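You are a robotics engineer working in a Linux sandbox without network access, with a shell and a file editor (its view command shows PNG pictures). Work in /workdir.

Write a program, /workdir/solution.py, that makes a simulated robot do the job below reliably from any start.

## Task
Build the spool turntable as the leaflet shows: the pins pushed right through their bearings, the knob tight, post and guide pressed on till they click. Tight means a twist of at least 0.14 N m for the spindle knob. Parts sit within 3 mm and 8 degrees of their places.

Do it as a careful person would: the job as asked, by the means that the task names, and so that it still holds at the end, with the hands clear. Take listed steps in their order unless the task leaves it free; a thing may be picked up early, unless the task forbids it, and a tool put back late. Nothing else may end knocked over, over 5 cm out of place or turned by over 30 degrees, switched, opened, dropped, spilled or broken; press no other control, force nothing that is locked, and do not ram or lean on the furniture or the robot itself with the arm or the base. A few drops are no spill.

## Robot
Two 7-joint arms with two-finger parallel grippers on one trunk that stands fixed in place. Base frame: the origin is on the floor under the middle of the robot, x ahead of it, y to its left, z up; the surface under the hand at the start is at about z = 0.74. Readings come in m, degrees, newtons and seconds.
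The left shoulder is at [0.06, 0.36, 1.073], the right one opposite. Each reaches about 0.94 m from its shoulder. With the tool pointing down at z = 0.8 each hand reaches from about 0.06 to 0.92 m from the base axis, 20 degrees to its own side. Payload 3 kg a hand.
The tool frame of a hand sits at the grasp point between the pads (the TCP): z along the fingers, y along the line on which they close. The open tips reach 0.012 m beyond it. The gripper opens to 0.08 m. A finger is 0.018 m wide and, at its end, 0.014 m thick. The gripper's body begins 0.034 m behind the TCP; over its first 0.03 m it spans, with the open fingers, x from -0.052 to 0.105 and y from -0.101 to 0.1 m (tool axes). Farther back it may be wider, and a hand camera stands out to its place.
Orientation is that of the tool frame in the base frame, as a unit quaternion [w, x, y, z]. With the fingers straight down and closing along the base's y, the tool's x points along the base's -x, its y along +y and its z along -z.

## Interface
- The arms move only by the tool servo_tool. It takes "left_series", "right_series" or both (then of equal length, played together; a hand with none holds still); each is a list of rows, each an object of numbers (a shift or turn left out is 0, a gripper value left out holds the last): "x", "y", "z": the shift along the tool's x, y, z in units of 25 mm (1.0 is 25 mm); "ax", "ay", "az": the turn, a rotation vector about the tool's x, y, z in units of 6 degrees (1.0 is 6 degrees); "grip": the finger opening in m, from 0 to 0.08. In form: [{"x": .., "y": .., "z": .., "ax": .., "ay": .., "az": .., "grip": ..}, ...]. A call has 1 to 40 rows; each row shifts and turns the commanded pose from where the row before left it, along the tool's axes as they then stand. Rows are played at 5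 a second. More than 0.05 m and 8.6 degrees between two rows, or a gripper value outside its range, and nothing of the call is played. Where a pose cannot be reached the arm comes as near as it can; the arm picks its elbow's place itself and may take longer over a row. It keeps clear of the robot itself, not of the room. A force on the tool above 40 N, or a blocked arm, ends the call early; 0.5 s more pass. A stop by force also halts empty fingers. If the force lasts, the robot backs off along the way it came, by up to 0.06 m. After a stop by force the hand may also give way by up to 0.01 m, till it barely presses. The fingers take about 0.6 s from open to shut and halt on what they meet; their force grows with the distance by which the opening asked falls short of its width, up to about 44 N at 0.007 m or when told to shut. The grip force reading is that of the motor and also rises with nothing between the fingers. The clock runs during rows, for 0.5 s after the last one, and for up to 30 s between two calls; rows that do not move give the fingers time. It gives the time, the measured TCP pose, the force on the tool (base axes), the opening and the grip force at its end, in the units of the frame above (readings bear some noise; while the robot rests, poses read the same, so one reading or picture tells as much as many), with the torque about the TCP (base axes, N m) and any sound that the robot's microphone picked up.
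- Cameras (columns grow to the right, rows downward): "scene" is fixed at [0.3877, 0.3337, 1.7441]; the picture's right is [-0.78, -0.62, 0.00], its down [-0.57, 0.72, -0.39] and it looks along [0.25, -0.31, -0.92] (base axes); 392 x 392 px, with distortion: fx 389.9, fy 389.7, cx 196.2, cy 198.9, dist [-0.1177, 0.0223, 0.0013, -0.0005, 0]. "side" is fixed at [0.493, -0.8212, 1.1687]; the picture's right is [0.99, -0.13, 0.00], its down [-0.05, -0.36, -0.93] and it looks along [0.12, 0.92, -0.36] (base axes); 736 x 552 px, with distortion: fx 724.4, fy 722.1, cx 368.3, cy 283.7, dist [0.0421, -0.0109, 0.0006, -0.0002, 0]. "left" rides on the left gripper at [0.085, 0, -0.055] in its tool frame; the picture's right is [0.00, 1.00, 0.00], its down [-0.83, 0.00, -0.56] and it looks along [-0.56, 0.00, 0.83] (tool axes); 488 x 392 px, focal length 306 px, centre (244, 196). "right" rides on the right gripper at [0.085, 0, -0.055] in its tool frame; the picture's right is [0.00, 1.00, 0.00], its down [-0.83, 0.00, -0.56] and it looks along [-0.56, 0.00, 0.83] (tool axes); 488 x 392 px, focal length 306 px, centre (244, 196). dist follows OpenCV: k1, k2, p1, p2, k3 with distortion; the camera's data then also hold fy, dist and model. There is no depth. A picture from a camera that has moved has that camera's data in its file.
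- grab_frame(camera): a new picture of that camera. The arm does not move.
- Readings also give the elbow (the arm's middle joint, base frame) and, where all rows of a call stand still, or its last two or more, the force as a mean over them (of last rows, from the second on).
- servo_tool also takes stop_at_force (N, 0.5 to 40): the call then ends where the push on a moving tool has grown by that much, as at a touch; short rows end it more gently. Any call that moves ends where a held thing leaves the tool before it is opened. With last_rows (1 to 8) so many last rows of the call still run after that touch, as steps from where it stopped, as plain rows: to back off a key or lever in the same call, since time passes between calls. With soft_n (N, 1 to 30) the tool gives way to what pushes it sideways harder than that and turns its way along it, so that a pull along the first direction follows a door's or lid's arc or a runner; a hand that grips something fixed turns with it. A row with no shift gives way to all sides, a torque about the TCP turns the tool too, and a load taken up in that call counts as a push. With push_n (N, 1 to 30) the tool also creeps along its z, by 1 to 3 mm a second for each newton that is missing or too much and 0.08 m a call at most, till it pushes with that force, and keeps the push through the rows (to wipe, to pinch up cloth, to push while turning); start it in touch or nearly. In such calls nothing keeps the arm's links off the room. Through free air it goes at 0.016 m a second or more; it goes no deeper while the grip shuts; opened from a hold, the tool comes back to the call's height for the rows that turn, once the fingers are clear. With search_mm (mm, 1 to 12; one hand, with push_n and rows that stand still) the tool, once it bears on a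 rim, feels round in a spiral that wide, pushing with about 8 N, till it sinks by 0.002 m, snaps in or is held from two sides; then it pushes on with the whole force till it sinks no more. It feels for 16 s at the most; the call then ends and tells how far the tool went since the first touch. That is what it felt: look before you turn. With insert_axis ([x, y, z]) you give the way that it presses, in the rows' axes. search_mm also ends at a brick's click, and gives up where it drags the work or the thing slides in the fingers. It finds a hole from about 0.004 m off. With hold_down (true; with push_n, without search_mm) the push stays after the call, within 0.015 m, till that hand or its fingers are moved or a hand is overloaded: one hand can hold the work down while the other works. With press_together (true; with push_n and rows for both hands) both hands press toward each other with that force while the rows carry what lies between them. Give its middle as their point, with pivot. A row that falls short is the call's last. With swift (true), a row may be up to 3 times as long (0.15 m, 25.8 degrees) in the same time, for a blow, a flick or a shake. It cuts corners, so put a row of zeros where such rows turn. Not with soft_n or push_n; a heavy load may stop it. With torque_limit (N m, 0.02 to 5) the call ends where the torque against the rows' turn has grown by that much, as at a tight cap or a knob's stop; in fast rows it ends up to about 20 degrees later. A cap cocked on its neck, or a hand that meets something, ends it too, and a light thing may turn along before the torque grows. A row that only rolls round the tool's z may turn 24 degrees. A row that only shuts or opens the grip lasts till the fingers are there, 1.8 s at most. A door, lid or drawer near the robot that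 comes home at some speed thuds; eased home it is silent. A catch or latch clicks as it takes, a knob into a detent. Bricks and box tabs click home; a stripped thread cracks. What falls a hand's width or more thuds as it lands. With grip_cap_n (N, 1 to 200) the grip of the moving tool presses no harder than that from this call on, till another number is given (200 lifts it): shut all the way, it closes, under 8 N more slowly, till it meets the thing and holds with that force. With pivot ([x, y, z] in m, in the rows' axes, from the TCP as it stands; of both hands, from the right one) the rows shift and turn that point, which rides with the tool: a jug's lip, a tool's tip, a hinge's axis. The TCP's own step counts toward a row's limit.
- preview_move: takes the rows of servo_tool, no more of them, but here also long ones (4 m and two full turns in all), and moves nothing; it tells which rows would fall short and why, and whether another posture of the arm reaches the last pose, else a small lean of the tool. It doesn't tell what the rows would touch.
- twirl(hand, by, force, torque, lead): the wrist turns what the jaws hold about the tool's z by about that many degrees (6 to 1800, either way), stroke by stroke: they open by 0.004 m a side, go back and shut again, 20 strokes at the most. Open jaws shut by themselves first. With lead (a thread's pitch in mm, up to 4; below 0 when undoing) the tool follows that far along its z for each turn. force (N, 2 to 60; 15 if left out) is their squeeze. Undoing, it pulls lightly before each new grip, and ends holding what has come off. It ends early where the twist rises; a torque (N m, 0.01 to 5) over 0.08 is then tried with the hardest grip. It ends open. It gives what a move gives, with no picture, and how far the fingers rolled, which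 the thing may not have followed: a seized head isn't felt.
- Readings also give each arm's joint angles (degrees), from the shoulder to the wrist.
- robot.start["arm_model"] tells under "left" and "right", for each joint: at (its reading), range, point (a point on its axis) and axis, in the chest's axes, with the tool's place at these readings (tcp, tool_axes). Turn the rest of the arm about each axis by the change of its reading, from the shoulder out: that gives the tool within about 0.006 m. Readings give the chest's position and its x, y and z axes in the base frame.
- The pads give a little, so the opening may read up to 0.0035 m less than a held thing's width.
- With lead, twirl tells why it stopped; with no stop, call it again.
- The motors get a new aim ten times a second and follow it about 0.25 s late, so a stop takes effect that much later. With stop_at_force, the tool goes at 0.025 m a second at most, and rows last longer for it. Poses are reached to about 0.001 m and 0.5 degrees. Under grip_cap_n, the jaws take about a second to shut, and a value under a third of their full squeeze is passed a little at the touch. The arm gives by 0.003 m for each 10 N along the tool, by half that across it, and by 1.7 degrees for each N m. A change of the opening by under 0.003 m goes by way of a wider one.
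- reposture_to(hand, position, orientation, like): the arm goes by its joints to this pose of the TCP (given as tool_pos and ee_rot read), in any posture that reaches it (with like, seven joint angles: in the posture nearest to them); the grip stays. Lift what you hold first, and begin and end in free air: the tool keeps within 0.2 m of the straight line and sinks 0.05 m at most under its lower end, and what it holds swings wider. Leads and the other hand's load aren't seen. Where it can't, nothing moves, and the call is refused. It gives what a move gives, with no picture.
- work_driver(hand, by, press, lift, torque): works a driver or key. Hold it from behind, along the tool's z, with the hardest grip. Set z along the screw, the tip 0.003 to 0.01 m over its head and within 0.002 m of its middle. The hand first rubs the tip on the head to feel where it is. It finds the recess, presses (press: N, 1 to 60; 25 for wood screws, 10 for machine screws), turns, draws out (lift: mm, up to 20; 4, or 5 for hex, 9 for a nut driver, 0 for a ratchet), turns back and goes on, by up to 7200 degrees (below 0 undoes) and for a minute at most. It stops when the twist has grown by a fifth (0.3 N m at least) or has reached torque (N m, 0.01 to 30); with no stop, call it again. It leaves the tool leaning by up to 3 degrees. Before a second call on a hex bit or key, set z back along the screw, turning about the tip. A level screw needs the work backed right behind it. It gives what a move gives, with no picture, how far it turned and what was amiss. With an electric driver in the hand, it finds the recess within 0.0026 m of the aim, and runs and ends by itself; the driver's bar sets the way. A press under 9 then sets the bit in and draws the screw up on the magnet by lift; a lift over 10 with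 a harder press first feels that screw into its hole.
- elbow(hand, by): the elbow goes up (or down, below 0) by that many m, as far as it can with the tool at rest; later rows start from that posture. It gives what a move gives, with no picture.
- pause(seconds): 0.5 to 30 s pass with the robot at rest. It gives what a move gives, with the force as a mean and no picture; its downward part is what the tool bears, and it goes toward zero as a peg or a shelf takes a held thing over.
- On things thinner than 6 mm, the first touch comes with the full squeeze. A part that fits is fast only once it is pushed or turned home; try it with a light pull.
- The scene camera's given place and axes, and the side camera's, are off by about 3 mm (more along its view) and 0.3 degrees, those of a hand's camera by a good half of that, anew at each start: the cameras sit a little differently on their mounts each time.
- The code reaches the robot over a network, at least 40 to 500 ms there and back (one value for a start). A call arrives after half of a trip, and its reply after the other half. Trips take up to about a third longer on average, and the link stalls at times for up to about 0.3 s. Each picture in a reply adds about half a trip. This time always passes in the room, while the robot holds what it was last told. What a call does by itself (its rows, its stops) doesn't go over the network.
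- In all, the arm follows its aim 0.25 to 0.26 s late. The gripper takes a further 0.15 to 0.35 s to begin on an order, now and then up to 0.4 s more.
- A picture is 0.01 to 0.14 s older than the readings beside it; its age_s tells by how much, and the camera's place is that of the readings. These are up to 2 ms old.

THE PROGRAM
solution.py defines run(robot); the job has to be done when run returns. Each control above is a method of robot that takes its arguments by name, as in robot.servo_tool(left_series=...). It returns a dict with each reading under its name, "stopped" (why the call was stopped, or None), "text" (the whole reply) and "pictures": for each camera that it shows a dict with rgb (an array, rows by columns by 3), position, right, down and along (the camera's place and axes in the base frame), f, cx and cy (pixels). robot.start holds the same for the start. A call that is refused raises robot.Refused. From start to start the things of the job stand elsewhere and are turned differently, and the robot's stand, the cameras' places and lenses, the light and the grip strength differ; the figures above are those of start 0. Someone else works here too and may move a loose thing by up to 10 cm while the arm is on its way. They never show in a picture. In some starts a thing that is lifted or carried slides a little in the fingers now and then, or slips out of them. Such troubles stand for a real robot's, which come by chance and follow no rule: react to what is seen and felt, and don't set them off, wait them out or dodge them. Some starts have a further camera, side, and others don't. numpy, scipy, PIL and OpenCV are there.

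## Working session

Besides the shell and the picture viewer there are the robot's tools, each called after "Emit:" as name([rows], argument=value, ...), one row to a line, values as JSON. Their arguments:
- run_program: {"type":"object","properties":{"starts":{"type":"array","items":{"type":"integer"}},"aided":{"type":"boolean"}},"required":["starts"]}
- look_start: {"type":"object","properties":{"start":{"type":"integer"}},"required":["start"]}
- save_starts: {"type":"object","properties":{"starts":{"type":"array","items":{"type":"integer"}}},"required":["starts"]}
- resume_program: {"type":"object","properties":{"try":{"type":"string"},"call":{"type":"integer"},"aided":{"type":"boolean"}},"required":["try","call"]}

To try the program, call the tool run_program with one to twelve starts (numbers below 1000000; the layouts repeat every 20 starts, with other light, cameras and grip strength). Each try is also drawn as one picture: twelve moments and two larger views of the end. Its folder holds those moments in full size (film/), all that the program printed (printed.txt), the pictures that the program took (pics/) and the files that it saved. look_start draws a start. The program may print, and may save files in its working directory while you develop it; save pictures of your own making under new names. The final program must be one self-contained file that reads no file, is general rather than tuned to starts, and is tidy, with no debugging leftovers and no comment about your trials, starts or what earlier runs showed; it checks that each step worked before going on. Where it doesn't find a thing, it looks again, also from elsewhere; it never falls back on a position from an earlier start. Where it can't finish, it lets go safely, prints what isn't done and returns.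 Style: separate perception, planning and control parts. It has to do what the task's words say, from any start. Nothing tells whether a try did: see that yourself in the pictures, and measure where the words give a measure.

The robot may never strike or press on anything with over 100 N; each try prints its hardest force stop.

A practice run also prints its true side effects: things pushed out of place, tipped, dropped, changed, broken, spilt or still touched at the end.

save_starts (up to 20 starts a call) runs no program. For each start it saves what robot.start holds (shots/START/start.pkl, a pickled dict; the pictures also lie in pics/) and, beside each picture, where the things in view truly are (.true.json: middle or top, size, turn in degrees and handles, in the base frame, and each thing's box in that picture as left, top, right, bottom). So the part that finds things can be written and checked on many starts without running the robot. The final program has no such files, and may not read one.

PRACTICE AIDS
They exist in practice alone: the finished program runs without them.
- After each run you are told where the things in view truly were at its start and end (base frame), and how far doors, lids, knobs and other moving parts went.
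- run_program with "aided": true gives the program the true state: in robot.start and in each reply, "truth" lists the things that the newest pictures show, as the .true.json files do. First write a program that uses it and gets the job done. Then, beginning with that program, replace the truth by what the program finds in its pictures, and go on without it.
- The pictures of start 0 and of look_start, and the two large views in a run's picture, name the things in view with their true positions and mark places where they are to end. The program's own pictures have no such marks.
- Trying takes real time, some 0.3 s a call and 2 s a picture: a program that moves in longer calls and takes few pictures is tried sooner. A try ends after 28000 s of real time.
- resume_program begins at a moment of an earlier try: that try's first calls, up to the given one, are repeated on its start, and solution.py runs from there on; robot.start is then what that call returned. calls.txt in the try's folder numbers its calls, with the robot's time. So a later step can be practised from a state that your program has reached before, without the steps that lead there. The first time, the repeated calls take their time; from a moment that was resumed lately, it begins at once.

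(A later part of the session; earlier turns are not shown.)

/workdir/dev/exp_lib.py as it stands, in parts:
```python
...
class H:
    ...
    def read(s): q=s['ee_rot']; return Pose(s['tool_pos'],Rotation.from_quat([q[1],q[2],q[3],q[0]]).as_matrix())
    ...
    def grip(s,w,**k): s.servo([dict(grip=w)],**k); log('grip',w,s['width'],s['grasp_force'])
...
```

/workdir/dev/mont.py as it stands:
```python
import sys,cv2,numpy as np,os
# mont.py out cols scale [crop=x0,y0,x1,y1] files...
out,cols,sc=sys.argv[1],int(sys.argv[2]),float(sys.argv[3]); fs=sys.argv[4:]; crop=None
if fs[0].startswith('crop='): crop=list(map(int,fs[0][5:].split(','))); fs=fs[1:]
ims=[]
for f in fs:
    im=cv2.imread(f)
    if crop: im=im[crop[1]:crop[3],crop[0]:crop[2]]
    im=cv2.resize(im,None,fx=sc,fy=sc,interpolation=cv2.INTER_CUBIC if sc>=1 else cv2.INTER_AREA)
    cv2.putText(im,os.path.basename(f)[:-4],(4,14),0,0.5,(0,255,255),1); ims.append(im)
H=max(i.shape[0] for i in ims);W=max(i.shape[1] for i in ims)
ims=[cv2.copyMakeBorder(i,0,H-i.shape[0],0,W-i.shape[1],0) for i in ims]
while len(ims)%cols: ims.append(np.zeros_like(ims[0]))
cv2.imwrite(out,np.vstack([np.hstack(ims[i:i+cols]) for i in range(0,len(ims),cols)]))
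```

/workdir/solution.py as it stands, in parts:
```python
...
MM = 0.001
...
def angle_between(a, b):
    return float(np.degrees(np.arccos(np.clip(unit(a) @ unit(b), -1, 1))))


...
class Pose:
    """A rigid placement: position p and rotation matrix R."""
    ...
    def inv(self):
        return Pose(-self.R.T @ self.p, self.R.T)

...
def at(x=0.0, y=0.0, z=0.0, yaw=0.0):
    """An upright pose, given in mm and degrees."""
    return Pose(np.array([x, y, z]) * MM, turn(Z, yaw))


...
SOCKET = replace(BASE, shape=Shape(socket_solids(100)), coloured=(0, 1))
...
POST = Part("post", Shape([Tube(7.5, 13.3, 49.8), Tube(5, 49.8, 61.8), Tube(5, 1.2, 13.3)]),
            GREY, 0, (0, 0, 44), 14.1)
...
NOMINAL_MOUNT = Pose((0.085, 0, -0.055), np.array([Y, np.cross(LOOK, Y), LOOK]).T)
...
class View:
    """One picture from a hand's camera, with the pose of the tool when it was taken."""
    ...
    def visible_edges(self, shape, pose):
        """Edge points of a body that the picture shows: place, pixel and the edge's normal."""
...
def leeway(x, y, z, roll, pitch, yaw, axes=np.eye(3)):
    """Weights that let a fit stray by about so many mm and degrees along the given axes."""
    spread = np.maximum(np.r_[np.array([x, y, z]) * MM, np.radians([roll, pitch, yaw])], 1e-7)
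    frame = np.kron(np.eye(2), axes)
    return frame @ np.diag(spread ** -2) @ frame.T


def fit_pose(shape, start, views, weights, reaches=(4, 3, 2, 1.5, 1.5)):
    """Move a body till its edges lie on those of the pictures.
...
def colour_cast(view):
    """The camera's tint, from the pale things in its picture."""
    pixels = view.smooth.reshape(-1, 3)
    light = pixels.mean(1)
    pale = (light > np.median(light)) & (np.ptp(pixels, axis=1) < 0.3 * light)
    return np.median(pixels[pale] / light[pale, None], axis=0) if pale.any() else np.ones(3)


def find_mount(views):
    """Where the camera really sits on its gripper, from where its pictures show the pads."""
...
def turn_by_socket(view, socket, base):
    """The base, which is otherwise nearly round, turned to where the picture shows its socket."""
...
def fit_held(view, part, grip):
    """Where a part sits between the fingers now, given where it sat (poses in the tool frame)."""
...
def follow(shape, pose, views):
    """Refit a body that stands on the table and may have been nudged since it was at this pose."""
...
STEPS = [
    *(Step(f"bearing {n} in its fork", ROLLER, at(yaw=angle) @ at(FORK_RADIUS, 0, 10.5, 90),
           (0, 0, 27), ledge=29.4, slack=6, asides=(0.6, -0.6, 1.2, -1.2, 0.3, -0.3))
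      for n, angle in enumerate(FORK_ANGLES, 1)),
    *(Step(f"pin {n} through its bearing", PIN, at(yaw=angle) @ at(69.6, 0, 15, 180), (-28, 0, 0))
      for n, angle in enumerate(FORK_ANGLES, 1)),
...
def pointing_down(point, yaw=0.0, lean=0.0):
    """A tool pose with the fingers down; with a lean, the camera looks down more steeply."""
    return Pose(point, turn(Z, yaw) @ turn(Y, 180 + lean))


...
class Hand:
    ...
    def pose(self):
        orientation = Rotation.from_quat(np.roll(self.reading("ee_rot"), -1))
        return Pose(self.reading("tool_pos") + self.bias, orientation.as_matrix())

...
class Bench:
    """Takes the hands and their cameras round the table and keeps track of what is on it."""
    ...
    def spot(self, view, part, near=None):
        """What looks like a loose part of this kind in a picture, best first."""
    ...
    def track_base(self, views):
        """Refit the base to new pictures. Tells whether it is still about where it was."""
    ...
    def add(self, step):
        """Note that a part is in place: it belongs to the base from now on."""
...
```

Emit:
run_program(starts=[110,111,112,113,114,115,116,117,118,119])

```text
start 110: the program ran to its end; ended at 828 s after 458 calls; force stops 0; side effects: none; picture: runs/054_start110/film.png
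truly, at the start (base frame, m): turntable base middle [0.697, -0.007, 0.772], turned -91.0 degrees; ball bearing middle [0.699, 0.394, 0.757], turned 2.0 degrees; axle pin middle [0.609, 0.39, 0.753], turned -178.0 degrees; ball bearing middle [0.701, 0.339, 0.757], turned 2.0 degrees; axle pin middle [0.611, 0.335, 0.753], turned -178.0 degrees; ball bearing middle [0.704, 0.284, 0.757], turned 2.0 degrees; axle pin middle [0.614, 0.28, 0.753], turned -178.0 degrees; spool platter middle [0.626, -0.244, 0.756], turned -85.0 degrees; ball bearing middle [0.653, 0.223, 0.749], turned 44.0 degrees; spool collar middle [0.807, -0.368, 0.747], turned -5.0 degrees; spindle knob middle [0.52, -0.088, 0.746], turned -119.0 degrees; guide post middle [0.709, 0.199, 0.777], turned -88.0 degrees; filament guide middle [0.554, 0.035, 0.756], turned -31.0 degrees; platter tray middle [0.63, -0.289, 0.746], turned -85.0 degrees; bearing tray middle [0.645, 0.292, 0.748], turned -88.0 degrees; turntable leaflet middle [0.94, 0.001, 0.873], turned -98.0 degrees
truly, at the end (base frame, m): turntable base middle [0.664, 0.023, 0.772], turned -89.0 degrees; ball bearing middle [0.619, 0.026, 0.761], turned -59.0 degrees; axle pin middle [0.716, 0.023, 0.762], turned -119.0 degrees; ball bearing middle [0.663, 0.104, 0.761], turned -179.0 degrees; axle pin middle [0.613, 0.022, 0.762], turned -59.0 degrees; ball bearing middle [0.709, 0.027, 0.761], turned -119.0 degrees; axle pin middle [0.663, 0.112, 0.762], turned -179.0 degrees; spool platter middle [0.664, 0.053, 0.782], turned -152.0 degrees; ball bearing middle [0.664, 0.052, 0.79], turned -2.0 degrees; spool collar middle [0.665, 0.053, 0.784], turned 70.0 degrees; spindle knob middle [0.664, 0.053, 0.801], turned -53.0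 degrees; guide post middle [0.666, -0.069, 0.78], turned -132.0 degrees; filament guide middle [0.666, -0.069, 0.815], turned 90.0 degrees; printed pulley middle [0.548, -0.68, 0.753], turned -90.0 degrees; printed cube middle [0.548, -0.77, 0.757], turned -82.0 degrees; green wiping cloth middle [0.606, 0.732, 0.763], its own corners [[0.567, 0.837, 0.742], [0.571, 0.749, 0.741], [0.671, 0.653, 0.741], [0.578, 0.778, 0.764]], 18% lying open
The turntable is built.

start 111: the program ran to its end; ended at 1029 s after 493 calls; force stops 0; side effects: none; picture: runs/054_start111/film.png
truly, at the start (base frame, m): turntable base middle [0.487, 0.157, 0.772], turned -139.0 degrees; ball bearing middle [0.606, 0.55, 0.757], turned 0.0 degrees; axle pin middle [0.516, 0.55, 0.753], turned -180.0 degrees; ball bearing middle [0.606, 0.495, 0.757], turned 0.0 degrees; axle pin middle [0.516, 0.495, 0.753], turned -180.0 degrees; ball bearing middle [0.606, 0.44, 0.757], turned 0.0 degrees; axle pin middle [0.516, 0.44, 0.753], turned -180.0 degrees; spool platter middle [0.548, -0.085, 0.756], turned -90.0 degrees; ball bearing middle [0.56, 0.4, 0.749], turned -90.0 degrees; spool collar middle [0.504, -0.34, 0.747], turned 71.0 degrees; spindle knob middle [0.463, -0.21, 0.752], turned 115.0 degrees; guide post middle [0.608, 0.355, 0.777], turned -90.0 degrees; filament guide middle [0.462, 0.354, 0.762], turned 134.0 degrees; turntable leaflet middle [0.858, 0.175, 0.873], turned -109.0 degrees; platter tray middle [0.548, -0.13, 0.746], turned -90.0 degrees; bearing tray middle [0.548, 0.45, 0.748], turned -90.0 degrees
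truly, at the end (base frame, m): turntable base middle [0.492, 0.146, 0.772], turned -126.0 degrees; ball bearing middle [0.54, 0.213, 0.761], turned -36.0 degrees; axle pin middle [0.451, 0.176, 0.762], turned -96.0 degrees; ball bearing middle [0.458, 0.176, 0.761], turned -96.0 degrees; axle pin middle [0.545, 0.22, 0.762], turned 144.0 degrees; ball bearing middle [0.531, 0.123, 0.761], turned 24.0 degrees; axle pin middle [0.534, 0.116, 0.762], turned 24.0 degrees; spool platter middle [0.51, 0.171, 0.782], turned -124.0 degrees; ball bearing middle [0.51, 0.171, 0.79], turned -8.0 degrees; spool collar middle [0.511, 0.17, 0.784], turned 67.0 degrees; spindle knob middle [0.51, 0.17, 0.801], turned -45.0 degrees; guide post middle [0.438, 0.072, 0.78], turned -112.0 degrees; filament guide middle [0.438, 0.072, 0.815], turned 54.0 degrees; printed pulley middle [0.448, -0.53, 0.753], turned -90.0 degrees; printed cube middle [0.448, -0.62, 0.757], turned -82.0 degrees; cable clip packet middle [0.548, -0.525, 0.753], turned -86.0 degrees
bearing 2 in its fork: the hand met something on the way down.
collar over the hub: the collar is no longer where it was seen.
The turntable is built.

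start 112: the program ran to its end; ended at 918 s after 487 calls; force stops 0; side effects: none; picture: runs/054_start112/film.png
truly, at the start (base frame, m): turntable base middle [0.619, -0.003, 0.772], turned -177.0 degrees; ball bearing middle [0.691, 0.374, 0.757], turned 5.0 degrees; axle pin middle [0.601, 0.366, 0.753], turned -175.0 degrees; ball bearing middle [0.696, 0.319, 0.757], turned 5.0 degrees; axle pin middle [0.606, 0.311, 0.753], turned -175.0 degrees; ball bearing middle [0.701, 0.265, 0.757], turned 5.0 degrees; axle pin middle [0.611, 0.256, 0.753], turned -175.0 degrees; spool platter middle [0.67, -0.23, 0.756], turned -153.0 degrees; ball bearing middle [0.658, 0.221, 0.749], turned -85.0 degrees; spool collar middle [0.582, -0.503, 0.747], turned -8.0 degrees; spindle knob middle [0.499, -0.387, 0.746], turned 2.0 degrees; guide post middle [0.71, 0.18, 0.777], turned -85.0 degrees; filament guide middle [0.569, 0.197, 0.762], turned 47.0 degrees; platter tray middle [0.648, -0.28, 0.746], turned -90.0 degrees; bearing tray middle [0.641, 0.269, 0.748], turned -85.0 degrees
truly, at the end (base frame, m): turntable base middle [0.625, -0.005, 0.772], turned -169.0 degrees; ball bearing middle [0.62, 0.04, 0.761], turned 41.0 degrees; axle pin middle [0.713, 0.011, 0.762], turned 101.0 degrees; ball bearing middle [0.706, 0.01, 0.761], turned 101.0 degrees; axle pin middle [0.616, 0.045, 0.762], turned -139.0 degrees; ball bearing middle [0.637, -0.048, 0.761], turned 161.0 degrees; axle pin middle [0.635, -0.055, 0.762], turned 161.0 degrees; spool platter middle [0.654, 0.001, 0.782], turned -110.0 degrees; ball bearing middle [0.654, 0.001, 0.79], turned -120.0 degrees; spool collar middle [0.655, 0.001, 0.784], turned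 -11.0 degrees; spindle knob middle [0.654, 0.0, 0.801], turned -132.0 degrees; guide post middle [0.534, -0.022, 0.78], turned -119.0 degrees; filament guide middle [0.534, -0.022, 0.815], turned 11.0 degrees; printed pulley middle [0.548, -0.68, 0.753], turned -90.0 degrees; printed cube middle [0.548, -0.77, 0.757], turned -82.0 degrees; cable clip packet middle [0.648, -0.675, 0.753], turned -86.0 degrees
knob tight on the spindle: stopped in row 8 (right hand): the held thing left the tool; the commanded pose is now the measured one.
The turntable is built.

start 113: the program ran to its end; ended at 1022 s after 469 calls; force stops 0; side effects: none; picture: runs/054_start113/film.png
truly, at the start (base frame, m): turntable base middle [0.601, 0.171, 0.772], turned -161.0 degrees; ball bearing middle [0.657, 0.55, 0.757], turned 0.0 degrees; axle pin middle [0.567, 0.55, 0.753], turned -180.0 degrees; ball bearing middle [0.657, 0.495, 0.757], turned 0.0 degrees; axle pin middle [0.567, 0.495, 0.753], turned -180.0 degrees; ball bearing middle [0.657, 0.44, 0.757], turned 0.0 degrees; axle pin middle [0.567, 0.44, 0.753], turned -180.0 degrees; spool platter middle [0.63, -0.106, 0.756], turned -132.0 degrees; ball bearing middle [0.61, 0.4, 0.749], turned -90.0 degrees; spool collar middle [0.661, -0.322, 0.747], turned 81.0 degrees; spindle knob middle [0.455, -0.338, 0.746], turned -4.0 degrees; guide post middle [0.658, 0.355, 0.777], turned -90.0 degrees; filament guide middle [0.435, 0.263, 0.756], turned 1.0 degrees; bearing tray middle [0.598, 0.45, 0.748], turned -90.0 degrees; platter tray middle [0.626, -0.115, 0.746], turned -82.0 degrees; turntable leaflet middle [0.882, 0.106, 0.873], turned -92.0 degrees
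truly, at the end (base frame, m): turntable base middle [0.59, 0.169, 0.772], turned -161.0 degrees; ball bearing middle [0.579, 0.213, 0.761], turned -131.0 degrees; axle pin middle [0.573, 0.218, 0.762], turned -131.0 degrees; ball bearing middle [0.609, 0.128, 0.761], turned -11.0 degrees; axle pin middle [0.675, 0.199, 0.762], turned 109.0 degrees; ball bearing middle [0.668, 0.196, 0.761], turned 109.0 degrees; axle pin middle [0.607, 0.121, 0.762], turned -11.0 degrees; spool platter middle [0.618, 0.178, 0.782], turned -39.0 degrees; ball bearing middle [0.618, 0.179, 0.79], turned -7.0 degrees; spool collar middle [0.618, 0.178, 0.784], turned 160.0 degrees; spindle knob middle [0.618, 0.179, 0.801], turned -118.0 degrees; guide post middle [0.503, 0.139, 0.78], turned -131.0 degrees; filament guide middle [0.503, 0.139, 0.815], turned 19.0 degrees; printed pulley middle [0.498, -0.53, 0.753], turned -90.0 degrees; printed cube middle [0.498, -0.62, 0.757], turned -82.0 degrees; cable clip packet middle [0.598, -0.525, 0.753], turned -86.0 degrees
knob tight on the spindle: the knob is no longer where it was seen.
The turntable is built.

start 114: the program ran to its end; ended at 1805 s after 686 calls; force stops 0; side effects: none; picture: runs/054_start114/film.png
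truly, at the start (base frame, m): turntable base middle [0.624, 0.047, 0.772], turned 180.0 degrees; ball bearing middle [0.59, 0.395, 0.757], turned -5.0 degrees; axle pin middle [0.5, 0.402, 0.753], turned 175.0 degrees; ball bearing middle [0.585, 0.34, 0.757], turned -5.0 degrees; axle pin middle [0.495, 0.348, 0.753], turned 175.0 degrees; ball bearing middle [0.58, 0.285, 0.757], turned -5.0 degrees; axle pin middle [0.491, 0.293, 0.753], turned 175.0 degrees; spool platter middle [0.526, -0.196, 0.756], turned -179.0 degrees; ball bearing middle [0.53, 0.249, 0.749], turned -95.0 degrees; spool collar middle [0.589, -0.366, 0.753], turned -91.0 degrees; spindle knob middle [0.619, -0.47, 0.746], turned -124.0 degrees; guide post middle [0.574, 0.2, 0.777], turned -95.0 degrees; filament guide middle [0.472, 0.172, 0.762], turned 83.0 degrees; platter tray middle [0.538, -0.25, 0.746], turned -103.0 degrees; bearing tray middle [0.523, 0.3, 0.748], turned -95.0 degrees; turntable leaflet middle [0.889, 0.058, 0.873], turned -80.0 degrees
truly, at the end (base frame, m): turntable base middle [0.748, 0.026, 0.778], turned -58.0 degrees; ball bearing middle [0.708, 0.098, 0.787], turned 32.0 degrees; axle pin middle [0.711, 0.003, 0.806], turned 40.0 degrees; ball bearing middle [0.785, 0.054, 0.77], turned -67.0 degrees; axle pin middle [0.795, 0.054, 0.766], turned -44.0 degrees; ball bearing middle [0.714, 0.01, 0.804], turned 54.0 degrees; axle pin middle [0.703, 0.106, 0.787], turned 33.0 degrees; spool platter middle [0.728, 0.05, 0.768], turned -41.0 degrees; ball bearing middle [0.726, 0.048, 0.761], turned 171.0 degrees; spool collar middle [0.725, 0.046, 0.747], turned -106.0 degrees; spindle knob middle [0.723, 0.046, 0.752], turned -7.0 degrees; guide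 post middle [0.795, -0.053, 0.771], turned 79.0 degrees; filament guide middle [0.471, 0.171, 0.762], turned 83.0 degrees; printed pulley middle [0.448, -0.68, 0.753], turned -90.0 degrees; cable clip packet middle [0.548, -0.675, 0.753], turned -86.0 degrees; green wiping cloth middle [0.506, 0.732, 0.763], its own corners [[0.467, 0.837, 0.742], [0.471, 0.749, 0.741], [0.571, 0.653, 0.741], [0.478, 0.778, 0.764]], 18% lying open
collar over the hub: the collar is no longer where it was seen.
post clicked into its socket: the post is no longer where it was seen.
post clicked into its socket: the part does not go down.
post clicked into its socket: stopped in row 8 (left hand): the held thing left the tool; the commanded pose is now the measured one.
Stopped: the base is nowhere to be seen.
Not done: post clicked into its socket, guide clicked onto the post.

start 115: the program ran to its end; ended at 933 s after 479 calls; force stops 0; side effects: none; picture: runs/054_start115/film.png
truly, at the start (base frame, m): turntable base middle [0.519, 0.072, 0.772], turned -94.0 degrees; ball bearing middle [0.548, 0.451, 0.757], turned -5.0 degrees; axle pin middle [0.458, 0.459, 0.753], turned 175.0 degrees; ball bearing middle [0.543, 0.396, 0.757], turned -5.0 degrees; axle pin middle [0.453, 0.404, 0.753], turned 175.0 degrees; ball bearing middle [0.538, 0.341, 0.757], turned -5.0 degrees; axle pin middle [0.448, 0.35, 0.753], turned 175.0 degrees; spool platter middle [0.52, -0.186, 0.756], turned -79.0 degrees; ball bearing middle [0.488, 0.306, 0.749], turned -95.0 degrees; spool collar middle [0.534, -0.446, 0.747], turned 66.0 degrees; spindle knob middle [0.348, -0.188, 0.746], turned 66.0 degrees; guide post middle [0.531, 0.256, 0.777], turned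 -95.0 degrees; filament guide middle [0.402, 0.283, 0.762], turned -37.0 degrees; bearing tray middle [0.48, 0.357, 0.748], turned -95.0 degrees; platter tray middle [0.528, -0.23, 0.746], turned -79.0 degrees; turntable leaflet middle [0.822, 0.175, 0.873], turned -92.0 degrees
truly, at the end (base frame, m): turntable base middle [0.524, 0.067, 0.772], turned -95.0 degrees; ball bearing middle [0.48, 0.075, 0.761], turned -65.0 degrees; axle pin middle [0.532, 0.156, 0.762], turned 175.0 degrees; ball bearing middle [0.57, 0.067, 0.761], turned 55.0 degrees; axle pin middle [0.576, 0.062, 0.762], turned 55.0 degrees; ball bearing middle [0.532, 0.149, 0.761], turned -5.0 degrees; axle pin middle [0.473, 0.072, 0.762], turned -65.0 degrees; spool platter middle [0.527, 0.097, 0.782], turned -95.0 degrees; ball bearing middle [0.527, 0.097, 0.79], turned -11.0 degrees; spool collar middle [0.527, 0.096, 0.784], turned 136.0 degrees; spindle knob middle [0.527, 0.097, 0.801], turned -120.0 degrees; guide post middle [0.516, -0.025, 0.78], turned -160.0 degrees; filament guide middle [0.516, -0.025, 0.815], turned -95.0 degrees; printed pulley middle [0.398, -0.63, 0.753], turned -90.0 degrees; cable clip packet middle [0.498, -0.625, 0.753], turned -86.0 degrees; printed cube middle [0.398, -0.72, 0.757], turned -82.0 degrees
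platter on the spindle: the platter is no longer where it was seen.
The turntable is built.

start 116: the program ran to its end; ended at 815 s after 460 calls; force stops 0; side effects: none; picture: runs/054_start116/film.png
truly, at the start (base frame, m): turntable base middle [0.531, 0.009, 0.772], turned 83.0 degrees; ball bearing middle [0.656, 0.4, 0.757], turned 0.0 degrees; axle pin middle [0.566, 0.4, 0.753], turned -180.0 degrees; ball bearing middle [0.656, 0.345, 0.757], turned 0.0 degrees; axle pin middle [0.566, 0.345, 0.753], turned -180.0 degrees; ball bearing middle [0.656, 0.29, 0.757], turned 0.0 degrees; axle pin middle [0.566, 0.29, 0.753], turned -180.0 degrees; spool platter middle [0.618, -0.231, 0.756], turned -18.0 degrees; ball bearing middle [0.61, 0.25, 0.749], turned -90.0 degrees; spool collar middle [0.449, -0.221, 0.747], turned -30.0 degrees; spindle knob middle [0.486, -0.474, 0.746], turned -21.0 degrees; guide post middle [0.658, 0.205, 0.777], turned -90.0 degrees; filament guide middle [0.538, 0.233, 0.762], turned -166.0 degrees; bearing tray middle [0.598, 0.3, 0.748], turned -90.0 degrees; platter tray middle [0.598, -0.28, 0.746], turned -90.0 degrees
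truly, at the end (base frame, m): turntable base middle [0.525, 0.009, 0.772], turned 96.0 degrees; ball bearing middle [0.48, 0.0, 0.761], turned -114.0 degrees; axle pin middle [0.473, 0.003, 0.762], turned -114.0 degrees; ball bearing middle [0.533, -0.073, 0.761], turned -174.0 degrees; axle pin middle [0.534, -0.08, 0.762], turned 6.0 degrees; ball bearing middle [0.57, 0.009, 0.761], turned -54.0 degrees; axle pin middle [0.576, 0.014, 0.762], turned 126.0 degrees; spool platter middle [0.527, -0.021, 0.782], turned -19.0 degrees; ball bearing middle [0.527, -0.021, 0.79], turned -2.0 degrees; spool collar middle [0.528, -0.021, 0.784], turned -3.0 degrees; spindle knob middle [0.528, -0.021, 0.801], turned -138.0 degrees; guide post middle [0.515, 0.1, 0.78], turned -115.0 degrees; filament guide middle [0.515, 0.1, 0.815], turned -84.0 degrees; printed pulley middle [0.498, -0.68, 0.753], turned -90.0 degrees; printed cube middle [0.498, -0.77, 0.757], turned -82.0 degrees; cable clip packet middle [0.598, -0.675, 0.753], turned -86.0 degrees
The turntable is built.

start 117: the program ran to its end; ended at 798 s after 451 calls; force stops 0; side effects: none; picture: runs/054_start117/film.png
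truly, at the start (base frame, m): turntable base middle [0.594, 0.083, 0.772], turned -88.0 degrees; ball bearing middle [0.609, 0.46, 0.757], turned 1.0 degrees; axle pin middle [0.519, 0.458, 0.753], turned -179.0 degrees; ball bearing middle [0.61, 0.405, 0.757], turned 1.0 degrees; axle pin middle [0.52, 0.403, 0.753], turned -179.0 degrees; ball bearing middle [0.611, 0.35, 0.757], turned 1.0 degrees; axle pin middle [0.521, 0.348, 0.753], turned -179.0 degrees; spool platter middle [0.53, -0.171, 0.756], turned -94.0 degrees; ball bearing middle [0.566, 0.309, 0.749], turned -89.0 degrees; spool collar middle [0.445, -0.432, 0.747], turned 25.0 degrees; spindle knob middle [0.654, -0.397, 0.746], turned 59.0 degrees; guide post middle [0.615, 0.265, 0.777], turned -89.0 degrees; filament guide middle [0.42, 0.147, 0.756], turned 162.0 degrees; bearing tray middle [0.553, 0.359, 0.748], turned -89.0 degrees; platter tray middle [0.527, -0.216, 0.746], turned -94.0 degrees; turntable leaflet middle [0.871, 0.067, 0.873], turned -98.0 degrees
truly, at the end (base frame, m): turntable base middle [0.595, 0.08, 0.772], turned -79.0 degrees; ball bearing middle [0.55, 0.075, 0.761], turned -49.0 degrees; axle pin middle [0.577, 0.168, 0.762], turned -169.0 degrees; ball bearing middle [0.638, 0.093, 0.761], turned 71.0 degrees; axle pin middle [0.645, 0.09, 0.762], turned 71.0 degrees; ball bearing middle [0.579, 0.16, 0.761], turned -169.0 degrees; axle pin middle [0.545, 0.071, 0.762], turned -49.0 degrees; spool platter middle [0.589, 0.109, 0.782], turned -140.0 degrees; ball bearing middle [0.589, 0.109, 0.79], turned -116.0 degrees; spool collar middle [0.589, 0.109, 0.784], turned 20.0 degrees; spindle knob middle [0.589, 0.109, 0.801], turned -42.0 degrees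; guide post middle [0.613, -0.01, 0.78], turned -123.0 degrees; filament guide middle [0.613, -0.01, 0.815], turned -79.0 degrees; printed pulley middle [0.448, -0.63, 0.753], turned -90.0 degrees; printed cube middle [0.448, -0.72, 0.757], turned -82.0 degrees; cable clip packet middle [0.548, -0.625, 0.753], turned -86.0 degrees
The turntable is built.

start 118: the program ran to its end; ended at 895 s after 460 calls; force stops 0; side effects: none; picture: runs/054_start118/film.png
truly, at the start (base frame, m): turntable base middle [0.602, -0.01, 0.772], turned 90.0 degrees; ball bearing middle [0.589, 0.393, 0.757], turned -2.0 degrees; axle pin middle [0.499, 0.396, 0.753], turned 178.0 degrees; ball bearing middle [0.587, 0.338, 0.757], turned -2.0 degrees; axle pin middle [0.497, 0.341, 0.753], turned 178.0 degrees; ball bearing middle [0.586, 0.283, 0.757], turned -2.0 degrees; axle pin middle [0.496, 0.286, 0.753], turned 178.0 degrees; spool platter middle [0.521, -0.218, 0.756], turned -90.0 degrees; ball bearing middle [0.54, 0.224, 0.749], turned 149.0 degrees; spool collar middle [0.661, -0.5, 0.747], turned -112.0 degrees; spindle knob middle [0.403, -0.297, 0.746], turned -168.0 degrees; guide post middle [0.584, 0.198, 0.777], turned -92.0 degrees; filament guide middle [0.449, 0.173, 0.762], turned -111.0 degrees; bearing tray middle [0.527, 0.295, 0.748], turned -92.0 degrees; platter tray middle [0.548, -0.28, 0.746], turned -90.0 degrees; turntable leaflet middle [0.86, 0.093, 0.873], turned -74.0 degrees
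truly, at the end (base frame, m): turntable base middle [0.596, -0.008, 0.772], turned 96.0 degrees; ball bearing middle [0.641, -0.008, 0.761], turned 126.0 degrees; axle pin middle [0.606, -0.097, 0.762], turned 6.0 degrees; ball bearing middle [0.605, -0.09, 0.761], turned 6.0 degrees; axle pin middle [0.545, -0.014, 0.762], turned -114.0 degrees; ball bearing middle [0.552, -0.017, 0.761], turned -114.0 degrees; axle pin middle [0.647, -0.003, 0.762], turned 126.0 degrees; spool platter middle [0.6, -0.038, 0.782], turned -83.0 degrees; ball bearing middle [0.6, -0.038, 0.79], turned 109.0 degrees; spool collar middle [0.6, -0.038, 0.784], turned -45.0 degrees; spindle knob middle [0.6, -0.038, 0.801], turned 43.0 degrees; guide post middle [0.586, 0.083, 0.78], turned -130.0 degrees; filament guide middle [0.586, 0.083, 0.815], turned -84.0 degrees; printed pulley middle [0.448, -0.68, 0.753], turned -90.0 degrees; cable clip packet middle [0.548, -0.675, 0.753], turned -86.0 degrees; green wiping cloth middle [0.506, 0.732, 0.763], its own corners [[0.467, 0.837, 0.742], [0.471, 0.749, 0.741], [0.571, 0.653, 0.741], [0.478, 0.778, 0.764]], 18% lying open
collar over the hub: the collar is no longer where it was seen.
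The turntable is built.

start 119: the program ran to its end; ended at 987 s after 498 calls; force stops 0; side effects: none; picture: runs/054_start119/film.png
truly, at the start (base frame, m): turntable base middle [0.571, 0.11, 0.772], turned -76.0 degrees; ball bearing middle [0.56, 0.501, 0.757], turned 1.0 degrees; axle pin middle [0.469, 0.499, 0.753], turned -179.0 degrees; ball bearing middle [0.56, 0.446, 0.757], turned 1.0 degrees; axle pin middle [0.47, 0.444, 0.753], turned -179.0 degrees; ball bearing middle [0.561, 0.391, 0.757], turned 1.0 degrees; axle pin middle [0.471, 0.389, 0.753], turned -179.0 degrees; spool platter middle [0.521, -0.127, 0.756], turned -167.0 degrees; ball bearing middle [0.515, 0.35, 0.749], turned -89.0 degrees; spool collar middle [0.72, -0.27, 0.747], turned -177.0 degrees; spindle knob middle [0.457, -0.388, 0.746], turned -59.0 degrees; guide post middle [0.564, 0.306, 0.777], turned -89.0 degrees; filament guide middle [0.418, 0.308, 0.762], turned -116.0 degrees; bearing tray middle [0.502, 0.4, 0.748], turned -89.0 degrees; platter tray middle [0.498, -0.18, 0.746], turned -90.0 degrees; turntable leaflet middle [0.816, 0.134, 0.873], turned -83.0 degrees
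truly, at the end (base frame, m): turntable base middle [0.574, 0.111, 0.772], turned -74.0 degrees; ball bearing middle [0.551, 0.189, 0.761], turned 16.0 degrees; axle pin middle [0.524, 0.096, 0.762], turned 136.0 degrees; ball bearing middle [0.529, 0.101, 0.761], turned -44.0 degrees; axle pin middle [0.549, 0.196, 0.762], turned 16.0 degrees; ball bearing middle [0.616, 0.127, 0.761], turned 76.0 degrees; axle pin middle [0.623, 0.125, 0.762], turned 76.0 degrees; spool platter middle [0.565, 0.139, 0.782], turned -135.0 degrees; ball bearing middle [0.565, 0.139, 0.79], turned -14.0 degrees; spool collar middle [0.565, 0.139, 0.784], turned -115.0 degrees; spindle knob middle [0.565, 0.139, 0.801], turned 166.0 degrees; guide post middle [0.6, 0.022, 0.78], turned -131.0 degrees; filament guide middle [0.6, 0.022, 0.815], turned -73.0 degrees; printed pulley middle [0.398, -0.58, 0.753], turned -90.0 degrees; printed cube middle [0.398, -0.67, 0.757], turned -82.0 degrees; cable clip packet middle [0.498, -0.575, 0.753], turned -86.0 degrees
platter on the spindle: nothing bears the part at its place.
The turntable is built.
```

```bash
cd /workdir; ls runs/054_start114/pics/*.png | xargs -n1 basename | awk '$1+0>440' | tr '\n' ' '; awk '$1>425 && $1<560{printf "%s:%s%s ", $1,$2, ($4=="grab_frame"?"G":($4=="servo_tool"?"":$4))}' runs/054_start114/calls.txt
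```

```text
475_right.png 477_right.png 480_left.png 482_left.png 485_left.png 494_left.png 497_left.png 512_left.png 514_left.png 516_left.png 518_left.png 519_left.png 530_left.png 534_left.png 536_left.png 538_left.png 541_left.png 543_left.png 545_left.png 547_left.png 549_left.png 557_left.png 569_left.png 578_left.png 588_left.png 590_left.png 592_left.png 603_left.png 606_left.png 619_left.png 623_right.png 625_right.png 627_right.png 629_right.png 631_right.png 633_right.png 635_right.png 637_right.png 639_right.png 642_left.png 644_left.png 646_left.png 648_left.png 650_left.png 652_left.png 654_left.png 656_left.png 658_left.png 661_left.png 664_right.png 666_right.png 668_right.png 670_right.png 673_left.png 675_left.png 677_left.png 679_left.png 682_left.png 685_right.png 687_right.png 689_right.png 691_right.png 693_right.png 695_right.png 697_right.png 699_right.png 701_right.png 704_left.png 706_left.png 708_left.png 710_left.png 713_left.png 715_left.png 717_left.png 719_left.png 721_left.png 723_left.png 726_right.png 729_right.png 731_right.png 733_right.png 736_left.png 738_left.png 740_left.png 742_left.png 744_left.png 426:921.8 427:922.2G 428:953.1 429:953.6G 430:959.8 431:963.2 432:963.6G 433:967.3 434:967.7G 435:972.4 436:972.8G 437:974.7 438:975.9 439:977.0 440:979.5 441:981.0 442:982.6 443:985.1 444:987.5 445:987.9G 446:991.0 447:992.7 448:993.1G 449:995.8 450:996.9 451:999.4 452:1001.0 453:1002.7 454:1021.4 455:1022.5 456:1024.4 457:1026.4 458:1029.2 459:1031.7 460:1034.2 461:1036.9 462:1037.3G 463:1040.3 464:1040.7G 465:1043.9 466:1044.3G 467:1047.2 468:1047.6G 469:1051.8G 470:1055.3 471:1057.7 472:1058.9 473:1060.0 474:1061.2 475:1066.3 476:1068.0 477:1069.5 478:1071.6 479:1075.3 480:1075.7G 481:1077.6 482:1082.5 483:1083.0G 484:1117.8 485:1118.2G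 486:1130.3 487:1130.7G 488:1141.1 489:1141.5G 490:1144.4 491:1144.9G 492:1148.2 493:1148.6G 494:1151.5 495:1151.9G 496:1159.6 497:1160.1G 498:1162.2 499:1163.4 500:1164.5 501:1167.0 502:1168.3 503:1170.0 504:1172.5 505:1172.9G 506:1176.5 507:1179.2 508:1180.4 509:1181.5 510:1182.6 511:1186.7 512:1188.3 513:1189.8 514:1191.3 515:1193.8 516:1198.6 517:1199.0G 518:1201.2 519:1202.2 520:1204.9 521:1206.0 522:1207.6 523:1209.1 524:1211.8 525:1212.3G 526:1216.7 527:1219.5 528:1220.6 529:1221.9 530:1225.8 531:1227.2 532:1228.8 533:1230.9 534:1236.2 535:1236.6G 536:1247.1 537:1247.5G 538:1254.5 539:1255.0G 540:1257.0 541:1258.1 542:1259.3 543:1260.4 544:1262.9 545:1264.4 546:1265.7 547:1268.3 548:1272.4 549:1272.8G 550:1276.0 551:1277.9 552:1278.3G 553:1281.0 554:1282.1 555:1283.3 556:1285.1 557:1286.6 558:1298.6 559:1299.8 
```

```bash
cd /workdir && P=runs/054_start114/pics; python3 dev/mont.py v/a.png 5 0.7 $(for n in 480 482 485 494 497 512 514 516 518 519 530 534 536 545 549 557 569 578 588 590 592 603 606 619; do echo $P/${n}_left.png; done) $P/623_right.png; awk '$1>555 && $1<570{printf "%s:%s%s ", $1,$2, ($4=="grab_frame"?"G":"")}' runs/054_start114/calls.txt; ls $P/*.png | xargs -n1 basename | awk '$1+0>400 && $1+0<480' | tr '\n' ' '
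```

```text
556:1285.1 557:1286.6 558:1298.6 559:1299.8 560:1301.3 561:1303.4 562:1305.9 563:1307.4 564:1309.8 565:1310.1G 566:1344.7 567:1348.9 568:1349.3G 569:1352.0 402_right.png 475_right.png 477_right.png 
```

View /workdir/v/a.png

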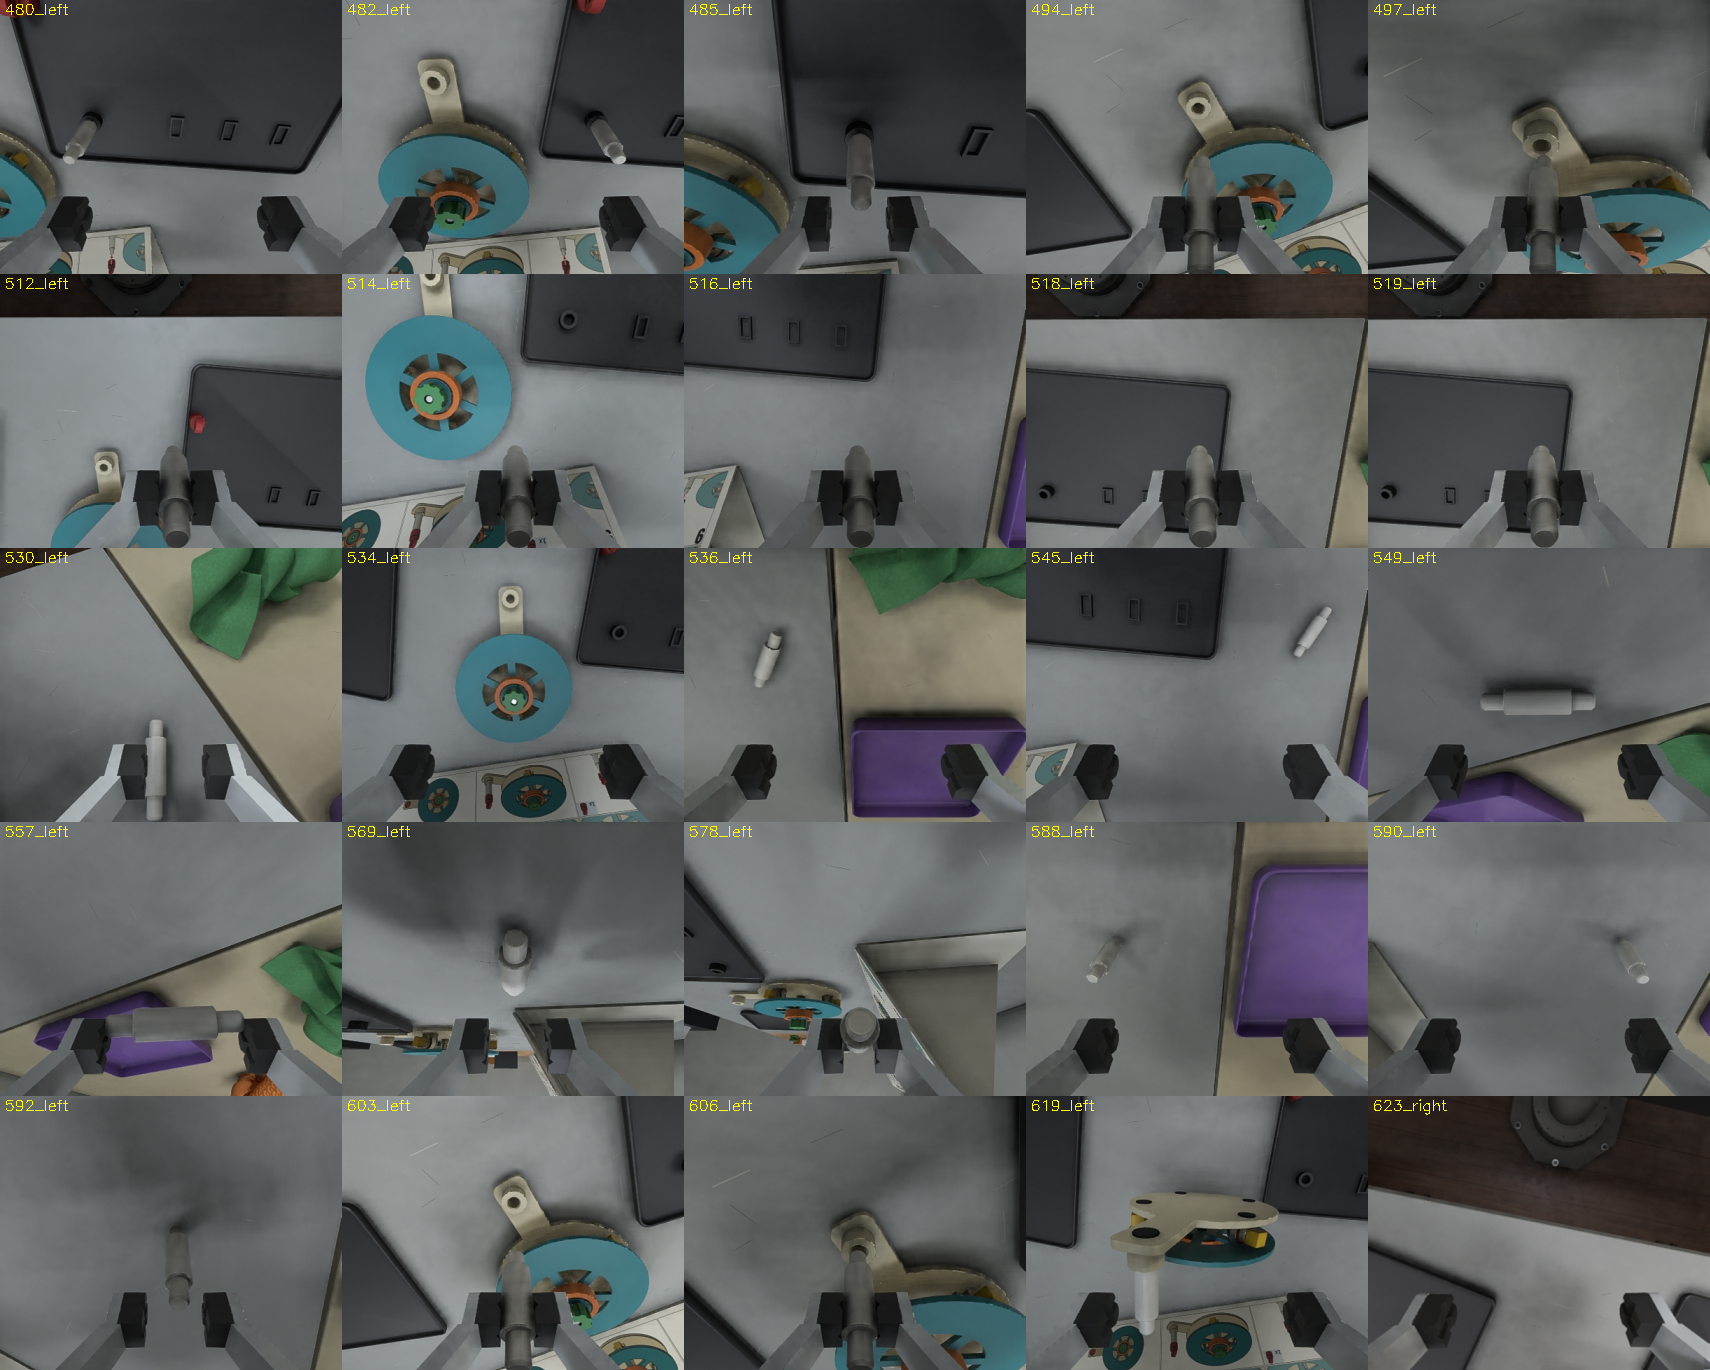

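```bash
cd /workdir && cat > dev/t_114.py <<'EOF'
import sys,json,glob,pickle
exec(open(sys.argv[1]).read())
np.set_printoptions(suppress=True,precision=1)
def pic(run,n):
    f=glob.glob(f'runs/{run}/pics/{n:03d}_*.png')[0]; d=json.load(open(f[:-3]+'json')); d['rgb']=cv2.imread(f)[:,:,::-1].copy(); return d
def calib(run,hand):
    ns=[int(f.split('/')[-1][:3]) for f in sorted(glob.glob(f'runs/{run}/pics/*_{hand}.png'))]
    ns=ns[1:5] if hand=='left' else ns[4:8]
    vs=[View(pic(run,n),0.08) for n in ns]
    return find_mount(vs),np.median([colour_cast(v) for v in vs],axis=0)
def draw(v,bodies):
    im=cv2.resize(v.rgb[:,:,::-1],None,fx=3,fy=3,interpolation=cv2.INTER_CUBIC)
    im=np.clip(im*1.5,0,255).astype(np.uint8)
    for s,P,c in bodies:
        for p in v.visible_edges(s,P)[1]: cv2.circle(im,tuple(int(x) for x in np.round(p*3+1)),1,c,-1)
    return im[330:,480:980]
if __name__=='__main__':
    run='054_start114'; m,c=calib(run,'left'); print('mount',(m.p-NOMINAL_MOUNT.p)/MM)
    class R: start=pickle.load(open('shots/10/start.pkl','rb'))
    b=Bench(R)
    for s in STEPS[:10]: b.add(s)
    v=View(pic(run,534),.08,m,c); f=b.spot(v,b.work)[0]; t=turn_by_socket(v,b.socket,f.pose); print('base534',t.pose.p/MM,t.pose.yaw,f.score,t.score)
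    ims=[]
    for pair in ((494,497),(603,606)):
        b.base=t.pose; b.table_heights=[.74]; grip=pointing_down(at(0,0,44).p).inv(); vs=[]
        for n in pair:
            v=View(pic(run,n),.0145,m,c); h=fit_held(v,POST,grip); grip=h.pose; v.held=[(POST.shape,v.tool@grip)]; vs.append(v)
            fo=follow(b.work.shape,Pose((*b.base.p[:2],.74),b.base.R),vs); ok=b.track_base(vs)
            so=fit_pose(SOCKET.shape,b.base,[v],leeway(1,1,1,0,0,5,b.base.R))
            print(n,'tool',v.tool.p/MM,round(v.tool.yaw),'grip',grip.p/MM,round(angle_between(grip.z,-Z),1),round(h.score,2),'base',b.base.p/MM,round(b.base.yaw,1),round(fo.score,2),ok,'socket',b.base(at(122.05).p)/MM,so[0](at(122.05).p)/MM,round(so[1],2),'foot',v.tool(grip.p)/MM)
            v.held=[]; ims.append(draw(v,[(POST.shape,v.tool@grip,(0,0,255)),(b.work.shape,b.base,(0,255,0))]))
    cv2.imwrite('v/b.png',np.hstack(ims))
EOF
python3 dev/t_114.py solution.py
```

```text
mount [-1.5 -1.9  0.7]
base534 [651.9  56.1 739.8] -178.17768189196693 0.6617952879996004 0.948598680250927
494 tool [529.8  52.3 874.3] -28 grip [ 0.4 -0.3 44. ] 0.0 0.44 base [652.4  56.2 740. ] -177.9 0.77 True socket [530.5  51.8 740. ] [530.6  51.6 739.5] 0.9 foot [529.5  52.2 830.3]
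497 tool [531.2  51.6 809.6] -28 grip [ 0.5 -0.3 44. ] 0.0 0.48 base [652.6  56.  739.7] -177.8 0.73 True socket [530.6  51.4 739.7] [530.7  51.2 739.4] 0.84 foot [536.   48.6 765.9]
603 tool [532.1  52.9 874.1] -28 grip [-0.  0. 44.] 0.0 0.67 base [652.3  56.1 740. ] -178.1 0.77 True socket [530.3  52.1 740. ] [530.5  52.  739.5] 0.85 foot [532.1  52.7 830.1]
606 tool [529.9  51.8 809.1] -28 grip [ 0.3 -0.  44. ] 0.0 0.67 base [652.4  56.1 739.9] -178.1 0.75 True socket [530.4  52.1 739.9] [530.5  52.  739.7] 0.88 foot [529.7  52.  765.1]
```

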